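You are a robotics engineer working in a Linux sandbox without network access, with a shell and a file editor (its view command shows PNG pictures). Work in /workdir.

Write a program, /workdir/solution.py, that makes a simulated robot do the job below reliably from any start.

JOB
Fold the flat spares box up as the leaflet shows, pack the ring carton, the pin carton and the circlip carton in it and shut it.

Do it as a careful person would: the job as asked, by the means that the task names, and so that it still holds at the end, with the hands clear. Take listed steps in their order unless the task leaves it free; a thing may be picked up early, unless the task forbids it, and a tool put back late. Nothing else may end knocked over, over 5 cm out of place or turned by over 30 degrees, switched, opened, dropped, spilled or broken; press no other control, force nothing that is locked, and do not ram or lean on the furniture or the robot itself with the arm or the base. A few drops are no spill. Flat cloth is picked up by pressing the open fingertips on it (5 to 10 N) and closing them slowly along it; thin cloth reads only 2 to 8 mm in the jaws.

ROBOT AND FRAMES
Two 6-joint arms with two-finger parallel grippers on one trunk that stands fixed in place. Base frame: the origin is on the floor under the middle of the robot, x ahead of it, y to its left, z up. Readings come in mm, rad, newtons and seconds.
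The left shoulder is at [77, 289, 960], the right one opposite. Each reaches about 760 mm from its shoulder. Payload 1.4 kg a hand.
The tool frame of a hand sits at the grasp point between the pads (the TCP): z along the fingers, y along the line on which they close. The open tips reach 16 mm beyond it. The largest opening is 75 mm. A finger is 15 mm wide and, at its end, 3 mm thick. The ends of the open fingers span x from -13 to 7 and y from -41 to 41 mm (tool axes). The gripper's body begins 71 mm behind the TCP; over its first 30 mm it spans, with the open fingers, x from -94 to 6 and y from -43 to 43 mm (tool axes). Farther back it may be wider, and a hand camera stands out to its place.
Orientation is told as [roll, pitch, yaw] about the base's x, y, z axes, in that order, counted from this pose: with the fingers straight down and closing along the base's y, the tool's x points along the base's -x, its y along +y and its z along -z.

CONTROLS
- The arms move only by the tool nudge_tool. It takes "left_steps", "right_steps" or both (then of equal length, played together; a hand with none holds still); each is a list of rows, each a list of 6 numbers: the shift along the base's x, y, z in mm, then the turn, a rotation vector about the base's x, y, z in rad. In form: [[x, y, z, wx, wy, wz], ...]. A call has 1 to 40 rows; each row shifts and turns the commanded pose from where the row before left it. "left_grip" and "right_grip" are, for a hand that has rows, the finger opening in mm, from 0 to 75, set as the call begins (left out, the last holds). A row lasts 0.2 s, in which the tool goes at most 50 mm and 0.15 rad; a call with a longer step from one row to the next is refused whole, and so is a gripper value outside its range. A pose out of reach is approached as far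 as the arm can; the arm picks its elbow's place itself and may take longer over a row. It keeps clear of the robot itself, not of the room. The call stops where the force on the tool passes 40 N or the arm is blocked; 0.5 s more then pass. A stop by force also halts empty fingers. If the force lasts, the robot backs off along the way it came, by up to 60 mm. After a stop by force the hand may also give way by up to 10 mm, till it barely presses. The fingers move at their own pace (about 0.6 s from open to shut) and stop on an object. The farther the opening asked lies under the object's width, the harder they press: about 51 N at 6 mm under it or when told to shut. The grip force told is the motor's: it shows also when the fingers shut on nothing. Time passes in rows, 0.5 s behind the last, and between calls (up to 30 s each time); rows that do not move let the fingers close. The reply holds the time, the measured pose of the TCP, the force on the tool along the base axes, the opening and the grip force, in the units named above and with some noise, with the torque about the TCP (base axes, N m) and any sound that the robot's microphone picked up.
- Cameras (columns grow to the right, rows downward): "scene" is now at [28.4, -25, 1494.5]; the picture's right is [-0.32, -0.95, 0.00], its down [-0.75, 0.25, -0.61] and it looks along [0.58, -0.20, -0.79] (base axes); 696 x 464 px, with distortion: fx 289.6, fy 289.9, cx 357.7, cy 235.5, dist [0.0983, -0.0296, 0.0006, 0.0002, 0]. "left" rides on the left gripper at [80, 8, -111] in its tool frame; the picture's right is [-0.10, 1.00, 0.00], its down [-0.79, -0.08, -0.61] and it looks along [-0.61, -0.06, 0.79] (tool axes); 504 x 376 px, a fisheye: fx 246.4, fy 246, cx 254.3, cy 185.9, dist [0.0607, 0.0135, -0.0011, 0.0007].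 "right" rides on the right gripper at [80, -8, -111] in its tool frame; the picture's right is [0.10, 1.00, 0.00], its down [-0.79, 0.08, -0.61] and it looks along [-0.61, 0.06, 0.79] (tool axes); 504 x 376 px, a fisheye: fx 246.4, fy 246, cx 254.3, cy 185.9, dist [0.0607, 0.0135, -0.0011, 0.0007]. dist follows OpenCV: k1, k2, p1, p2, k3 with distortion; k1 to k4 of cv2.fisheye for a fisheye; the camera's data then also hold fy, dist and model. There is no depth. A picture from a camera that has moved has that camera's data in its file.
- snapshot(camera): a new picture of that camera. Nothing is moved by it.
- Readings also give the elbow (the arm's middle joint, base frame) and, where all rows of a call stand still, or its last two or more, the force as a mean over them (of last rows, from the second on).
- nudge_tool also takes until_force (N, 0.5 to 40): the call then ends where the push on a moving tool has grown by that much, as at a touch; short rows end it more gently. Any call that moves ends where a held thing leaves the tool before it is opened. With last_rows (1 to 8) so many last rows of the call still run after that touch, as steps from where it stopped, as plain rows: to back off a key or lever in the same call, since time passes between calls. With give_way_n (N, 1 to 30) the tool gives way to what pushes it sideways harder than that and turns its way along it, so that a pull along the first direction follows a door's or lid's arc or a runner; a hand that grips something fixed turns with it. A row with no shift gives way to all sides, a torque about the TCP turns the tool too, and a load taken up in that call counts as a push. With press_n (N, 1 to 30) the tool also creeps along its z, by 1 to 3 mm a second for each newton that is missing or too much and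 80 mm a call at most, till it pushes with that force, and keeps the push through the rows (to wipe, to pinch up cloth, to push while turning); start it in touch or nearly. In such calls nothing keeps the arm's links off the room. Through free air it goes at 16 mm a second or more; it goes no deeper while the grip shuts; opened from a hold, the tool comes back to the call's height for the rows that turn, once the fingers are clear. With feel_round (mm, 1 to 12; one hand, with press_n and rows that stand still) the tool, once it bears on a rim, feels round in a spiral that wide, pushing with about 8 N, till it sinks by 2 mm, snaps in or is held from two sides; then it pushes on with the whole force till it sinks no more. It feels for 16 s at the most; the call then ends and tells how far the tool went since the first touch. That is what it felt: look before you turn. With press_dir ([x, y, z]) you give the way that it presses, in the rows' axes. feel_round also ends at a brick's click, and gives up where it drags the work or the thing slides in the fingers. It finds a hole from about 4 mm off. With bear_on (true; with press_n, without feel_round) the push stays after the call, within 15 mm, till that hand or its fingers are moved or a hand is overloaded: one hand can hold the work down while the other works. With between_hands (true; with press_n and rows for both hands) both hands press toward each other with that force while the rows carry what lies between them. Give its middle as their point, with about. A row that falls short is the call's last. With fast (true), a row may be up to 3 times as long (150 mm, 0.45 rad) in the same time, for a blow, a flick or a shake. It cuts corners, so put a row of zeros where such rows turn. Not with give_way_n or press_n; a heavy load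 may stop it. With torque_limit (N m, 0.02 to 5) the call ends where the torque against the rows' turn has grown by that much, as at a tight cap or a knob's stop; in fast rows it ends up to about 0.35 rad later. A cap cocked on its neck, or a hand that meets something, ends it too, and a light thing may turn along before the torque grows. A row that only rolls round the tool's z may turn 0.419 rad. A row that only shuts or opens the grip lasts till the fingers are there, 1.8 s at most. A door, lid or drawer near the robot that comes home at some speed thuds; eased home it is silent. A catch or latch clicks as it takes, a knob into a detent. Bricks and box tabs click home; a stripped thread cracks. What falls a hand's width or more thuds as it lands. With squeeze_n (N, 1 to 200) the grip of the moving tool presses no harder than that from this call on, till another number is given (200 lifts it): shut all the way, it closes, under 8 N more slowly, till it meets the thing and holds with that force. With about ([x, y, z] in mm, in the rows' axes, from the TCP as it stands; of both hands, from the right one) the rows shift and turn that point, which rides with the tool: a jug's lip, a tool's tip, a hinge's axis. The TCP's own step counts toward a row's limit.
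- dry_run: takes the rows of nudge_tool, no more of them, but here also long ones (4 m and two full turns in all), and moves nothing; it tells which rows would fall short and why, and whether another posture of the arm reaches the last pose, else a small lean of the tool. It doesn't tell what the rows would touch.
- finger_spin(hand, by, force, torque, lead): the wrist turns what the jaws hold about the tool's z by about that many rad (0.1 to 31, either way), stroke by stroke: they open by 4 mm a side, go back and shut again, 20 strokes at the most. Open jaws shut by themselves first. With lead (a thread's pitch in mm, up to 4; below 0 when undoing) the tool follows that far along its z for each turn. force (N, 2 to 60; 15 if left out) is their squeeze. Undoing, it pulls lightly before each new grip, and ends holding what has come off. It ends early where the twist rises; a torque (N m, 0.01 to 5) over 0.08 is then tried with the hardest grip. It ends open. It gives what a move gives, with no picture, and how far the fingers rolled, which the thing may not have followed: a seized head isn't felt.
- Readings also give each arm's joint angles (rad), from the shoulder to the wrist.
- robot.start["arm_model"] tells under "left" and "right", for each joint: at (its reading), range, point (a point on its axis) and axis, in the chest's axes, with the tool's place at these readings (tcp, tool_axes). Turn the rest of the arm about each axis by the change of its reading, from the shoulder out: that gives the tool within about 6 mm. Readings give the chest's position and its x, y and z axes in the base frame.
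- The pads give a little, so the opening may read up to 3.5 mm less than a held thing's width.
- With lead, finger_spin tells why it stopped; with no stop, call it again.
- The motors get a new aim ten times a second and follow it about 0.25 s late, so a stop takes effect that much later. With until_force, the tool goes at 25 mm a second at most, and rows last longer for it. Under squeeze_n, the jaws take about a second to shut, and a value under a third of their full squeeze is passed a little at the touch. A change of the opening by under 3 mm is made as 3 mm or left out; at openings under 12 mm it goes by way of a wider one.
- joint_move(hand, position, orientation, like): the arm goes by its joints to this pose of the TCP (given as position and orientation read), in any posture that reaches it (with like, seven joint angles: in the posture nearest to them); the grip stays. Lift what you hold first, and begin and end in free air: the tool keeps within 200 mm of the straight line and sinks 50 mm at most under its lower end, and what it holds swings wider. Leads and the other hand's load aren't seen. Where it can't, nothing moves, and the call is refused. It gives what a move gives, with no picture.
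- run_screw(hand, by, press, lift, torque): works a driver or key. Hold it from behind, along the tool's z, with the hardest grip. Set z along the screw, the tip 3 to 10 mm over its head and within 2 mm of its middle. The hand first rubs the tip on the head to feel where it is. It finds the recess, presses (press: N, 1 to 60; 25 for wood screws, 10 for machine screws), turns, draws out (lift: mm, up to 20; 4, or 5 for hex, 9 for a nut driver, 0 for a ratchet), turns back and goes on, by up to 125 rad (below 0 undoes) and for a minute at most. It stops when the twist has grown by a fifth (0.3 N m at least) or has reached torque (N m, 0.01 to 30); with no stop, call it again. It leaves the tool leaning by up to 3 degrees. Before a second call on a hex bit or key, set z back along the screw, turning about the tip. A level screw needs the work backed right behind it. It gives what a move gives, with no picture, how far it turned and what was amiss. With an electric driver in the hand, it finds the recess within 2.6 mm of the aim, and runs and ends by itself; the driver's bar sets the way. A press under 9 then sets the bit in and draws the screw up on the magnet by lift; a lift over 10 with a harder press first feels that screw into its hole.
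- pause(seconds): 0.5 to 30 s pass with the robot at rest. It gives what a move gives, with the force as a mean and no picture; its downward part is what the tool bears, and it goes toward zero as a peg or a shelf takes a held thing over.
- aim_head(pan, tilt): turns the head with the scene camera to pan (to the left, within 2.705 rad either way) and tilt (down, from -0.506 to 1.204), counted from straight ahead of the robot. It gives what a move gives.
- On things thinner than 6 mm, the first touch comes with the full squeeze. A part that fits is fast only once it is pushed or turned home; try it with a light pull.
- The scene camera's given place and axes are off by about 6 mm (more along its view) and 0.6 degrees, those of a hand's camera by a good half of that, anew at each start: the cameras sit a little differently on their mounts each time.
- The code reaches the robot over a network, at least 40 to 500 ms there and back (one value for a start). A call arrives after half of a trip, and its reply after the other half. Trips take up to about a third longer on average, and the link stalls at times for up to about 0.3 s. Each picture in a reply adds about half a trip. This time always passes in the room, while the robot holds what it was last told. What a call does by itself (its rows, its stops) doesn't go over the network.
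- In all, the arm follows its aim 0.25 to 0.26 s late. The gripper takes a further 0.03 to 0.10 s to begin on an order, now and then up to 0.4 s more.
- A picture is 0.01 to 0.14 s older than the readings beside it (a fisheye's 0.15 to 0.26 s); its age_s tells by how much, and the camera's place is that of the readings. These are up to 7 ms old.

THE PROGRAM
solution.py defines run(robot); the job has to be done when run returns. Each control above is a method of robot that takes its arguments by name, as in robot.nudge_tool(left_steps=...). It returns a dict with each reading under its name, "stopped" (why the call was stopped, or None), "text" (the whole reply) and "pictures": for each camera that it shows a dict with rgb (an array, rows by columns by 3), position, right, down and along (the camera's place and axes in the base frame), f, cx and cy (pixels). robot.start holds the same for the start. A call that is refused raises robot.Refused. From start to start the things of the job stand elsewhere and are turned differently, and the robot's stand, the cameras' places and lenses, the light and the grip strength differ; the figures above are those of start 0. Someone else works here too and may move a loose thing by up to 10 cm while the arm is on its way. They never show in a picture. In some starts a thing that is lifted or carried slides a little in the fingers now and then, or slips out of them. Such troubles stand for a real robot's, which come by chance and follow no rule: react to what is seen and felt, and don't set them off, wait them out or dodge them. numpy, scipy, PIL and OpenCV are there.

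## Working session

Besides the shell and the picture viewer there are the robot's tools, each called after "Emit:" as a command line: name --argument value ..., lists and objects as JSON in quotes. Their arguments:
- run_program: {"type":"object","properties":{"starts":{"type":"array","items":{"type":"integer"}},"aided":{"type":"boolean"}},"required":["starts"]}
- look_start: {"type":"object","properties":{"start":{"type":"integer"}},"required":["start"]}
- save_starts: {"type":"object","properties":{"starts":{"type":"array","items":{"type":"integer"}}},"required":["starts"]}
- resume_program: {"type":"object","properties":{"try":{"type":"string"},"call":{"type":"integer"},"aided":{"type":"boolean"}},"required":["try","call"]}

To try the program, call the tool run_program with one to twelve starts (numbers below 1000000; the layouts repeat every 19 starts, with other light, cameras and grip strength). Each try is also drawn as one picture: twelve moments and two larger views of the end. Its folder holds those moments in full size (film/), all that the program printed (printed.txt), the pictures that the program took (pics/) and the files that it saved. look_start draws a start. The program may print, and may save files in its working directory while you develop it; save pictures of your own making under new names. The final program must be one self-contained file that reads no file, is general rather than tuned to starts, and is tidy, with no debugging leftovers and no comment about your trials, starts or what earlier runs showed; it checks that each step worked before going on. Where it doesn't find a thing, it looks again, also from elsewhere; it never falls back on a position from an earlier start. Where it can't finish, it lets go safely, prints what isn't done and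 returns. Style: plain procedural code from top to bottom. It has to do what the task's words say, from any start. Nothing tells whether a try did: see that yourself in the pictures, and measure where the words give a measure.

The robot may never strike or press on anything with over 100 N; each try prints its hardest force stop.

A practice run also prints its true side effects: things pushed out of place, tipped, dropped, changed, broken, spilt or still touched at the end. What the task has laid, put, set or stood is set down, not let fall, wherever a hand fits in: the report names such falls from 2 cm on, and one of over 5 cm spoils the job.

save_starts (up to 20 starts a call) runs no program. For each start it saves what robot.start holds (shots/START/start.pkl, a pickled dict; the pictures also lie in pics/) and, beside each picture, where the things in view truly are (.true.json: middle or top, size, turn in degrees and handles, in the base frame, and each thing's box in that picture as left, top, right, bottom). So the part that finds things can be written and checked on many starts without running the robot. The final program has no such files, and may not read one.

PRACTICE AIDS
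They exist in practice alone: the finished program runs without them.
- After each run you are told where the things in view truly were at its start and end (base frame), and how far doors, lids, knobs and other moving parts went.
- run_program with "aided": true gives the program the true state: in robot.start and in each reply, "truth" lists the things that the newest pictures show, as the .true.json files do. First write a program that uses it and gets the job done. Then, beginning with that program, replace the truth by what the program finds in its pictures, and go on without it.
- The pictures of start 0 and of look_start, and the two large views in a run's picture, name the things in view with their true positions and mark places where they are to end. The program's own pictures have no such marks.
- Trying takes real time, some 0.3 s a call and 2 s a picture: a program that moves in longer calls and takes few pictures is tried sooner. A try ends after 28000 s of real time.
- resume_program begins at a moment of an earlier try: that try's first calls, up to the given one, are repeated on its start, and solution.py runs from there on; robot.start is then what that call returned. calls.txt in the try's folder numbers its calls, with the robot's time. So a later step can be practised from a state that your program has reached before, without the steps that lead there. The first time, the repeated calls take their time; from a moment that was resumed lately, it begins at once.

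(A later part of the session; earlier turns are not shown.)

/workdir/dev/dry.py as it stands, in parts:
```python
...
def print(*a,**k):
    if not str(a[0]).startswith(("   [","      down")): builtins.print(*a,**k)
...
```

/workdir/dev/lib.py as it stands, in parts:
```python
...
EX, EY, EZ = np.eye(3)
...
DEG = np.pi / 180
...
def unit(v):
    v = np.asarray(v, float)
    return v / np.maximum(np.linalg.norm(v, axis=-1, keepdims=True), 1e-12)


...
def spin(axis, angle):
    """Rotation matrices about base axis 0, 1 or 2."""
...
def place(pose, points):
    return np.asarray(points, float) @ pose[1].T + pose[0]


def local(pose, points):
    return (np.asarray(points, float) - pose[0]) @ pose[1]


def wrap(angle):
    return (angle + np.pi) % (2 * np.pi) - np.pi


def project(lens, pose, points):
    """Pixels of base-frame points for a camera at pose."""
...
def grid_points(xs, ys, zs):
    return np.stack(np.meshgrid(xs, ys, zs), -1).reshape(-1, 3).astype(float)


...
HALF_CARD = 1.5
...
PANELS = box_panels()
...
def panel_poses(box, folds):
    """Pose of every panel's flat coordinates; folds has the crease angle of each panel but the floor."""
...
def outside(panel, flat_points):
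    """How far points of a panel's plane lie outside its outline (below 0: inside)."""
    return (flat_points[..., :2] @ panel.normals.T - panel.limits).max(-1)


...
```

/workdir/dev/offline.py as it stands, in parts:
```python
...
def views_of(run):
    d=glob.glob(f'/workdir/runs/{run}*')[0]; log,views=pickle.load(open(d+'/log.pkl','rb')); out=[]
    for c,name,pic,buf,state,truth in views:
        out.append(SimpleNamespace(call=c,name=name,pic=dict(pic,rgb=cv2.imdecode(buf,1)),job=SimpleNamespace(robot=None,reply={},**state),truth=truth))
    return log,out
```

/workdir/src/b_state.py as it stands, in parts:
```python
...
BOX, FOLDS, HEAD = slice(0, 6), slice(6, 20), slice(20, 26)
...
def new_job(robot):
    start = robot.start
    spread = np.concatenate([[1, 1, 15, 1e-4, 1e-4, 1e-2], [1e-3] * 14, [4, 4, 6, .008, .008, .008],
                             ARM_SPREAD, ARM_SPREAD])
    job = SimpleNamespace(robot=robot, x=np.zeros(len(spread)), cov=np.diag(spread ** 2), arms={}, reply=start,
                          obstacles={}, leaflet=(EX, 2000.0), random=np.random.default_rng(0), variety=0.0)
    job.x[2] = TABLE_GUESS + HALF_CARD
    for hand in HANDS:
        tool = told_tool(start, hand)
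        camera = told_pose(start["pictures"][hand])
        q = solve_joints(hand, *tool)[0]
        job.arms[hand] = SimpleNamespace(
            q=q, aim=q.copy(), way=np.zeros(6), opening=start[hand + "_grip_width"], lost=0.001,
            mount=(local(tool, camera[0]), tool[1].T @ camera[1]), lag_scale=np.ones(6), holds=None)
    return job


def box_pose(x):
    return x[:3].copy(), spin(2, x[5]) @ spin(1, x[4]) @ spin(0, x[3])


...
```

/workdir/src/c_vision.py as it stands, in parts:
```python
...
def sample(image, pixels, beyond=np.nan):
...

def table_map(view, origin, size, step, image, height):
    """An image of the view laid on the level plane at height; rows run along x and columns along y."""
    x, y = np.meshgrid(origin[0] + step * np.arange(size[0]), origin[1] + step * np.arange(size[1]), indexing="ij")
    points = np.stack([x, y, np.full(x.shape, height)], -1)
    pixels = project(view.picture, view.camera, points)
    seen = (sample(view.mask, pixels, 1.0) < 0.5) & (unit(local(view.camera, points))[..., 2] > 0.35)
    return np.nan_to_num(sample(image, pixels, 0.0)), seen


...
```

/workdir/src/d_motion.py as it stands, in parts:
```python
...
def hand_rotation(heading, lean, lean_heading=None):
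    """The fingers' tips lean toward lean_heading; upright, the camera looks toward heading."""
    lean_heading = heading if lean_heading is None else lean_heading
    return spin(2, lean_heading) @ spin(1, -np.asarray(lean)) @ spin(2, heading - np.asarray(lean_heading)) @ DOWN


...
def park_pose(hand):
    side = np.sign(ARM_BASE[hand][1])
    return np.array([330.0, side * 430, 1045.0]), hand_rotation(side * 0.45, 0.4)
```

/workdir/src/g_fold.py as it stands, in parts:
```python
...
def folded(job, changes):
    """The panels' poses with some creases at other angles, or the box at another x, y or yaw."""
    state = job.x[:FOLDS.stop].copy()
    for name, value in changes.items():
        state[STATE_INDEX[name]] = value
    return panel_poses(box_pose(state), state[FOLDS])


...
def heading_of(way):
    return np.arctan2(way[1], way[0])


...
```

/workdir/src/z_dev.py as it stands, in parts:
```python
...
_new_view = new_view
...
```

View /workdir/pics/m.png

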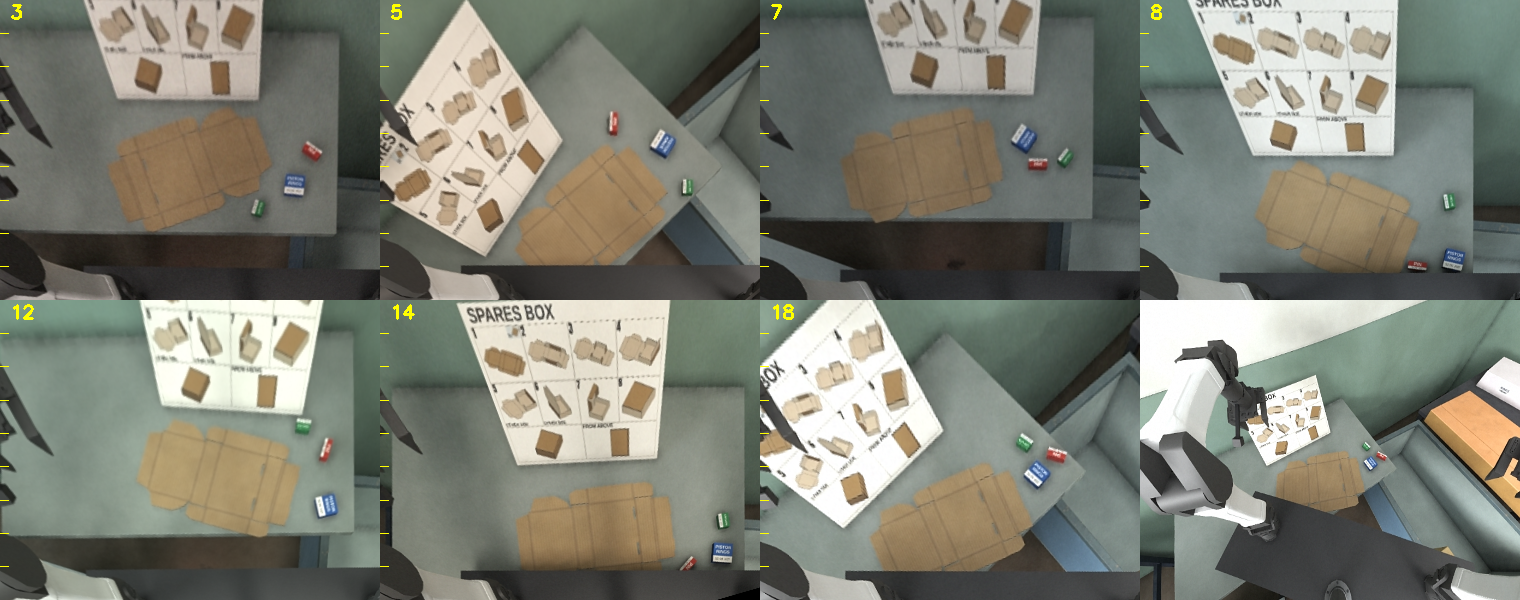

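```bash
cd /workdir && cp -r src /workdir/dev/src_old && python3 - <<'E'
import re
def sub(f,a,b,n=1):
    s=open(f).read(); assert a in s,(f,a); open(f,'w').write(s.replace(a,b) if n==0 else s.replace(a,b,n))
sub('src/d_motion.py',"return np.array([330.0, side * 430, 1045.0]), hand_rotation(side * 0.45, 0.4)","return np.array([310.0, side * 380, 1040.0]), hand_rotation(side * 0.3, 0.33)")
sub('src/b_state.py',"obstacles={}, leaflet=(EX, 2000.0), random","cartons={}, packed=[], leaflet=None, table=None, locked=False,\n                          random")
sub('src/b_state.py',"lag_scale=np.ones(6), holds=None)","lag_scale=np.ones(6), holds=None,\n            hold_aim=None, gripping=False)")
s=open('src/c_vision.py').read()
s=s[:s.index('def table_map(')]
open('src/c_vision.py','w').write(s)
E
cat > src/cb_things.py <<'E'
# ---------------------------------------------------------------- finding things on the table

CARTON_SIZE = {"ring": np.array([56.0, 56.0, 18.0]), "pin": np.array([54.0, 22.0, 20.0]),
               "circlip": np.array([40.0, 30.0, 18.0])}
CARTON_COLOUR = {"ring": (2, 0, 0.55), "pin": (0, 1, 0.62), "circlip": (1, 0, 0.42)}  # channel, over channel, by
LEAFLET_HALF, LEAFLET_HEIGHT, LEAFLET_LEAN = 210.0, 265.0, 28 * DEG
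CUBE = grid_points([-0.5, 0.5], [-0.5, 0.5], [-0.5, 0.5])


def table_height(job):
    return job.x[2] - HALF_CARD


def table_map(view, middle, reach, step, height):
    """A picture laid on the level plane at height, as logarithms of its colours. Rows run along x."""
    offsets = step * np.arange(-int(reach / step), int(reach / step) + 1)
    x, y = np.meshgrid(middle[0] + offsets, middle[1] + offsets, indexing="ij")
    points = np.stack([x, y, np.full(x.shape, height)], -1)
    pixels = project(view.picture, view.camera, points)
    seen = (sample(view.mask, pixels, 1.0) < 0.5) & (unit(local(view.camera, points))[..., 2] > 0.3)
    colours = np.log(sample(cv2.GaussianBlur(view.picture["rgb"].astype(np.float32), (0, 0), 0.7), pixels, 0.0) + 6)
    near = seen & (np.hypot(x - middle[0], y - middle[1]) < 330) & (np.ptp(colours, axis=-1) < 0.33)
    colours = colours - (np.median(colours[near], 0) if near.any() else 0)
    return SimpleNamespace(points=points, step=step, seen=seen, colours=colours, eye=view.camera[0], height=height)


def soft(values, width):
    return np.clip(values / width, -1, 1)


def card_likeness(chart):
    warmth, light = chart.colours[..., 0] - chart.colours[..., 2], chart.colours.mean(-1)
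    return np.minimum(soft(warmth - 0.25, 0.1), soft(light + 0.75, 0.1))


def shadow_of(chart, points):
    """Where the chart shows points that lie above or below its plane."""
    return (chart.eye + (points - chart.eye) * (chart.eye[2] - chart.height) / (chart.eye[2] - points[..., 2:]))[..., :2]


def match_shape(chart, likeness, shapes, near, reach, yaws, ring):
    """Searches a chart for a thing within reach of the point near. Returns how well it matches, and x, y and yaw.

    shapes are its convex parts as points round its middle; a ring that wide round them should look unlike it.
    """
    half = int((max(np.abs(shadow_of(chart, near + part @ spin(2, yaw).T) - near[:2]).max()
                    for part in shapes for yaw in yaws) + ring) / chart.step) + 2
    image = cv2.copyMakeBorder((likeness * chart.seen).astype(np.float32), *[half] * 4, cv2.BORDER_CONSTANT, value=0)
    allowed = (np.linalg.norm(chart.points[..., :2] - near[:2], axis=-1) <= reach).astype(np.uint8)
    disc = cv2.getStructuringElement(cv2.MORPH_ELLIPSE, (2 * round(ring / chart.step) + 1,) * 2)
    best = (-1.0, 0.0, 0.0, 0.0)
    for yaw in yaws:
        shape = np.zeros((2 * half + 1,) * 2, np.uint8)
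        for part in shapes:
            corners = (shadow_of(chart, near + part @ spin(2, yaw).T) - near[:2]) / chart.step + half
            cv2.fillConvexPoly(shape, cv2.convexHull((corners[:, ::-1] * 16).round().astype(np.int32)), 1, shift=4)
        around = cv2.dilate(shape, disc) - shape
        pattern = (shape / shape.sum() - around / around.sum()).astype(np.float32) / 2
        _, score, _, (j, i) = cv2.minMaxLoc(cv2.matchTemplate(image, pattern, cv2.TM_CCORR), allowed)
        best = max(best, (score, *chart.points[i, j, :2], yaw))
    return best


def find_box(job, view, near, reach, yaws):
    """Searches a view for the box as it is thought to be folded."""
    chart = table_map(view, near, reach + 330, 5.0, job.x[2])
    poses = panel_poses((np.zeros(3), np.eye(3)), job.x[FOLDS])
    shapes = [place(pose, np.pad(panel.corners, ((0, 0), (0, 1)))) for panel, pose in zip(PANELS, poses)]
    return match_shape(chart, card_likeness(chart), shapes, np.array([*near[:2], job.x[2]]), reach, yaws, 25)


def find_leaflet(job, view):
    """Notes the pose of the leaflet's foot, whose x points away from the box, if the view shows it."""
    chart = table_map(view, job.x, 620, 5.0, table_height(job))
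    white = soft(chart.colours.min(-1) - 0.22, 0.08)
    foot = [grid_points([0, 45], [-LEAFLET_HALF, LEAFLET_HALF], [0])]
    white = cv2.morphologyEx(white, cv2.MORPH_CLOSE, np.ones((3, 3), np.uint8))
    score, x, y, yaw = match_shape(chart, white, foot, chart.points[124, 124], 450, np.arange(-90, 91, 2) * DEG, 30)
    if score > 0.35:
        job.leaflet = np.array([x, y, table_height(job)]), spin(2, yaw)


def find_table(job, view):
    """Notes where the table's top is seen, or is covered by the blank."""
    chart = table_map(view, job.x, 620, 5.0, table_height(job))
    plain = chart.seen & (np.ptp(chart.colours, axis=-1) < 0.13) & (np.abs(chart.colours.mean(-1)) < 0.45)
    beyond = np.min([outside(panel, local(box_pose(job.x), chart.points)) for panel in PANELS], 0)
    depth = cv2.distanceTransform((beyond < 1).astype(np.uint8), cv2.DIST_L2, 3) * chart.step
    top = cv2.morphologyEx((plain | (depth > 30)).astype(np.uint8), cv2.MORPH_CLOSE, np.ones((13, 13), np.uint8))
    job.table = chart.points[0, 0, :2], chart.step, top.astype(np.float32)


def on_table(job, points):
    origin, step, top = job.table
    return sample(top, (points[..., 1::-1] - origin[::-1]) / step, 0.0) > 0.5


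def carton_likeness(chart, name):
    channel, other, margin = CARTON_COLOUR[name]
    colours = chart.colours
    return np.minimum(soft(colours[..., channel] - colours[..., other] - margin, 0.15),
                      soft(colours[..., channel] - colours[..., 3 - channel - other] - 0.08, 0.08))


def find_carton(job, view, name, near, reach):
    """Searches a view for a carton within reach of a point. Notes its pose, and tells whether it was seen."""
    size = CARTON_SIZE[name]
    top = table_height(job) + size[2]
    chart = table_map(view, near, reach + 60, 2.0, top - 4)
    coloured = cv2.blur(((carton_likeness(chart, name) > 0) & chart.seen).astype(np.float32), (21, 21)) * 42 ** 2
    coloured *= np.linalg.norm(chart.points[..., :2] - near[:2], axis=-1) < reach
    coloured *= (local(job.leaflet, chart.points)[..., 0] < 150) & (leaflet_gaps(job, chart.points) > 0)
    if coloured.max() < 160:
        return False
    middle = chart.points.reshape(-1, 3)[coloured.argmax()]
    chart = table_map(view, middle, 110, 1.0, top)
    label = soft(chart.colours.min(-1) - 0.2, 0.08)
    likeness = np.maximum(carton_likeness(chart, name), label)
    score, x, y, yaw = match_shape(chart, likeness, [CUBE * size - [0, 0, size[2] / 2]], chart.points[110, 110], 32,
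                                   np.arange(0, 180, 3) * DEG, 6)
    if score > 0.3:
        job.cartons[name] = np.array([x, y, top - size[2] / 2]), spin(2, yaw)
    return score > 0.3


def block_gaps(pose, half, points):
    return np.linalg.norm(np.maximum(np.abs(local(pose, points)) - half, 0), axis=-1)


def leaflet_gaps(job, points):
    """Distances from the leaning leaflet, and from the wall that may stand behind it."""
    x, y, z = np.moveaxis(local(job.leaflet, points), -1, 0)
    beyond = np.maximum([z * np.sin(LEAFLET_LEAN) - x * np.cos(LEAFLET_LEAN), np.abs(y) - LEAFLET_HALF, z - LEAFLET_HEIGHT], 0)
    return np.minimum(np.linalg.norm(beyond, axis=0), 225 - x)


def thing_gaps(job, points):
    """Distances from the leaflet and the cartons."""
    gaps = leaflet_gaps(job, points) - 4
    for name, pose in job.cartons.items():
        gaps = np.minimum(gaps, block_gaps(pose, CARTON_SIZE[name] / 2, points))
    return gaps


E
cat > /tmp/t.py <<'E'
exec(open('/workdir/dev/offline.py').read())
tiles=[]
for s in (3,5,7,8,12,14,18):
    log,vs=views_of(f'072_start{s}')
    v=vs[0]; job=v.job; job.cartons={}; view=_new_view(job,'scene',v.pic); t=time.time()
    sc,x,y,yaw=find_box(job,view,np.array([400,100.]),400,np.arange(0,360,4)*DEG); job.x[[0,1,5]]=x,y,yaw
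    find_leaflet(job,view); find_table(job,view); T=v.truth
    print(s,'box %.2f %.0f %.0f %.0f'%(sc,x,y,wrap(yaw)/DEG),T['flat spares box']['centre'],T['flat spares box']['yaw'],'leaflet',job.leaflet[0]+job.leaflet[1][:,0]*96,heading_of(job.leaflet[1][:,1])/DEG-180,T.get('leaflet',{}).get('centre'),T.get('leaflet',{}).get('yaw'),'%.1f s'%(time.time()-t))
    for n in CARTON_SIZE:
        ok=find_carton(job,view,n,job.x,480); t=T.get(n+' carton')
        print('    ',n,ok,(job.cartons[n][0]-t['centre'],round(((heading_of(job.cartons[n][1][:,0])/DEG-t['yaw'])+45)%90-45)) if ok and t else '')
    x,y=np.meshgrid(1000-3.0*np.arange(300),750-3.0*np.arange(380),indexing='ij'); P=np.stack([x,y,0*x+740],-1)
    im=sample(v.pic['rgb'],project(v.pic,view.camera,P),0).copy(); on=on_table(job,P); im[~on,0]=200; im[thing_gaps(job,P)<=0,2]=255; tiles.append(im)
tiles.append(0*im)
cv2.imwrite('/workdir/pics/m.png',np.vstack([np.hstack(tiles[:4]),np.hstack(tiles[4:])])[...,::-1])
E
./build.py a1; python3 /tmp/t.py
```

```text
UNDEFINED find_blank in locate_blankTraceback (most recent call last):
  File "/tmp/t.py", line 6, in <module>
    sc,x,y,yaw=find_box(job,view,np.array([400,100.]),400,np.arange(0,360,4)*DEG); job.x[[0,1,5]]=x,y,yaw
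               ^^^^^^^^
NameError: name 'find_box' is not defined. Did you mean: 'fit_box'?
```

View /workdir/pics/m.png

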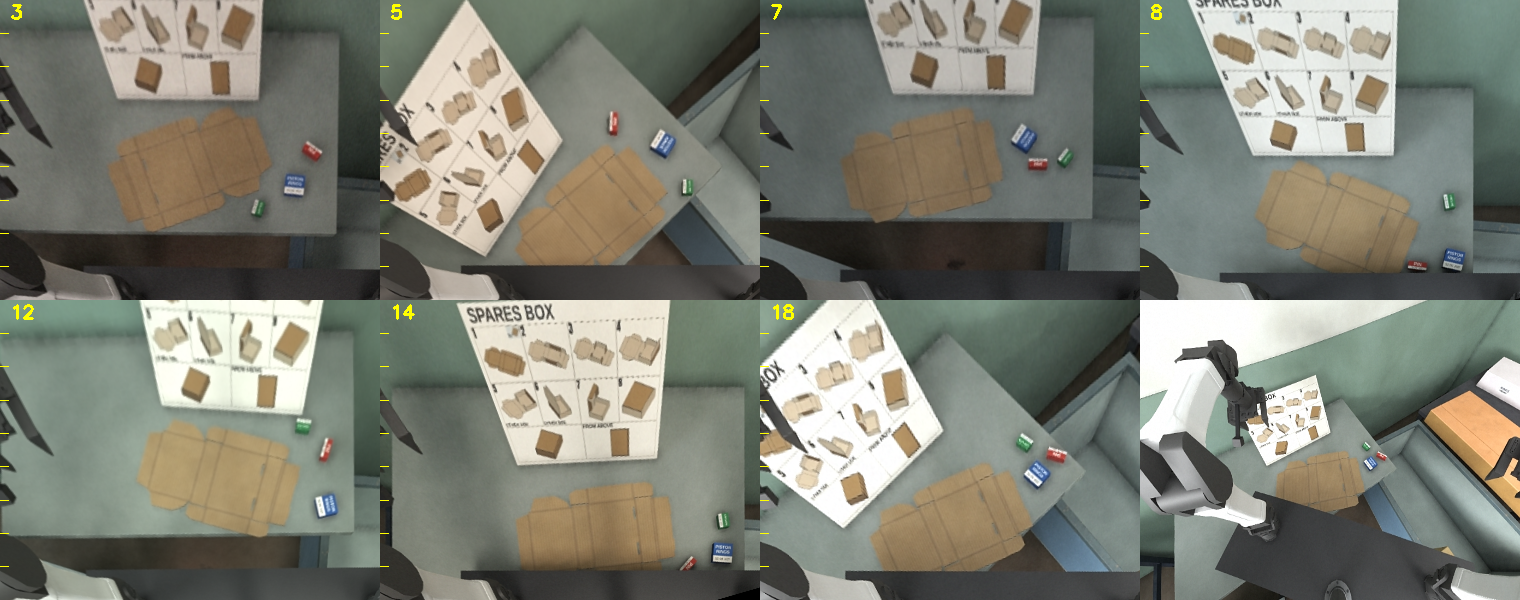

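```bash
cd /workdir; ls; ls src dev; wc -l src/*.py dev/*.py; cat build.py; cat /tmp/t.py; cat p
```

```text
build.py
dev
p
pics
runs
shots
solution.py
src
start0
dev:
a1.py
bodyfit.py
bodyfit2.py
calls.py
common.py
dry.py
errfit.py
exp1.py
exp2.py
exp3.py
fing.py
flatfit.py
geo.py
kin.py
lagfit.py
leads.py
lib.py
lidlib.py
mont.py
offline.py
rect.py
refine.py
scan.py
sil.py
src_old
stiff.py
top.py
x1.py
x2.py
x3.py
x4.py
x5.py
x6.py
x7.py
x8.py
x9.py
y1.py
y2.py
y3.py
y4.py
y5.py
y6.py
y7.py
y8.py
y9.py
z1.py
z2.py

src:
a_base.py
b_state.py
c_vision.py
cb_things.py
d_motion.py
e_survey.py
f_plan.py
g_fold.py
z_dev.py
   287 src/a_base.py
   180 src/b_state.py
   221 src/c_vision.py
   144 src/cb_things.py
   156 src/d_motion.py
    79 src/e_survey.py
   382 src/f_plan.py
   344 src/g_fold.py
    99 src/z_dev.py
     5 dev/a1.py
    26 dev/bodyfit.py
    14 dev/bodyfit2.py
    16 dev/calls.py
    30 dev/common.py
    53 dev/dry.py
    40 dev/errfit.py
    40 dev/exp1.py
    35 dev/exp2.py
    23 dev/exp3.py
    18 dev/fing.py
    61 dev/flatfit.py
    37 dev/geo.py
    32 dev/kin.py
    21 dev/lagfit.py
    23 dev/leads.py
   936 dev/lib.py
   216 dev/lidlib.py
     9 dev/mont.py
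    22 dev/offline.py
    15 dev/rect.py
    16 dev/refine.py
     9 dev/scan.py
    41 dev/sil.py
    25 dev/stiff.py
    13 dev/top.py
    32 dev/x1.py
    37 dev/x2.py
    29 dev/x3.py
    43 dev/x4.py
    16 dev/x5.py
    44 dev/x6.py
    24 dev/x7.py
     7 dev/x8.py
    33 dev/x9.py
    11 dev/y1.py
    20 dev/y2.py
     7 dev/y3.py
    55 dev/y4.py
   133 dev/y5.py
   131 dev/y6.py
   133 dev/y7.py
   132 dev/y8.py
   175 dev/y9.py
   186 dev/z1.py
   220 dev/z2.py
  5136 total
#!/usr/bin/env python3
"""build.py EXPERIMENT [RUN LABEL]: joins src/*.py and a dev script into solution.py"""
import sys,glob,base64,pickle
parts=[f for f in sorted(glob.glob('/workdir/src/[a-y]_*.py'))]
s=''.join(open(f).read() for f in parts)
if sys.argv[1]!='final':
    res='None'
    if len(sys.argv)>2:
        d=sorted(glob.glob('/workdir/runs/'+(sys.argv[2] if '_' in sys.argv[2] else '%03d_*'%int(sys.argv[2]))))[0]
        b=open(f'{d}/ckpt_{sys.argv[3]}.pkl','rb').read()
        res=repr((sys.argv[4] if len(sys.argv)>4 else sys.argv[3],base64.b64encode(b).decode())); print('resume',d.split('/')[-1],'call',pickle.loads(b)[0])
    s+='\n\nRESUME = '+res+'\n'+open('/workdir/src/z_dev.py').read()+open('/workdir/dev/common.py').read()+'\n\n'+open(f'/workdir/dev/{sys.argv[1]}.py').read()
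open('/workdir/solution.py','w').write(s.rstrip()+'\n')
compile(s,'solution.py','exec')
import os,builtins,dis,types
os.makedirs('/tmp/chk',exist_ok=True); os.chdir('/tmp/chk'); g={'__name__':'x'}; code=compile(s,'solution.py','exec'); exec(code,g)
def names(c):
    for i in dis.get_instructions(c):
        if i.opname=='LOAD_GLOBAL' and i.argval not in g and not hasattr(builtins,i.argval): print('UNDEFINED',i.argval,'in',c.co_name)
    for k in c.co_consts:
        if isinstance(k,types.CodeType): names(k)
names(code)
exec(open('/workdir/dev/offline.py').read())
tiles=[]
for s in (3,5,7,8,12,14,18):
    log,vs=views_of(f'072_start{s}')
    v=vs[0]; job=v.job; job.cartons={}; view=_new_view(job,'scene',v.pic); t=time.time()
    sc,x,y,yaw=find_box(job,view,np.array([400,100.]),400,np.arange(0,360,4)*DEG); job.x[[0,1,5]]=x,y,yaw
    find_leaflet(job,view); find_table(job,view); T=v.truth
    print(s,'box %.2f %.0f %.0f %.0f'%(sc,x,y,wrap(yaw)/DEG),T['flat spares box']['centre'],T['flat spares box']['yaw'],'leaflet',job.leaflet[0]+job.leaflet[1][:,0]*96,heading_of(job.leaflet[1][:,1])/DEG-180,T.get('leaflet',{}).get('centre'),T.get('leaflet',{}).get('yaw'),'%.1f s'%(time.time()-t))
    for n in CARTON_SIZE:
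        ok=find_carton(job,view,n,job.x,480); t=T.get(n+' carton')
        print('    ',n,ok,(job.cartons[n][0]-t['centre'],round(((heading_of(job.cartons[n][1][:,0])/DEG-t['yaw'])+45)%90-45)) if ok and t else '')
    x,y=np.meshgrid(1000-3.0*np.arange(300),750-3.0*np.arange(380),indexing='ij'); P=np.stack([x,y,0*x+740],-1)
    im=sample(v.pic['rgb'],project(v.pic,view.camera,P),0).copy(); on=on_table(job,P); im[~on,0]=200; im[thing_gaps(job,P)<=0,2]=255; tiles.append(im)
tiles.append(0*im)
cv2.imwrite('/workdir/pics/m.png',np.vstack([np.hstack(tiles[:4]),np.hstack(tiles[4:])])[...,::-1])
#!/bin/bash
n=${1:-$(ls /workdir/runs | tail -1 | cut -c1-3)}
for d in /workdir/runs/${n}*; do echo "== $(basename $d)"; grep -v '^$' $d/out.txt | grep -E "${3:-.}" | cut -c1-${2:-230}; done
```

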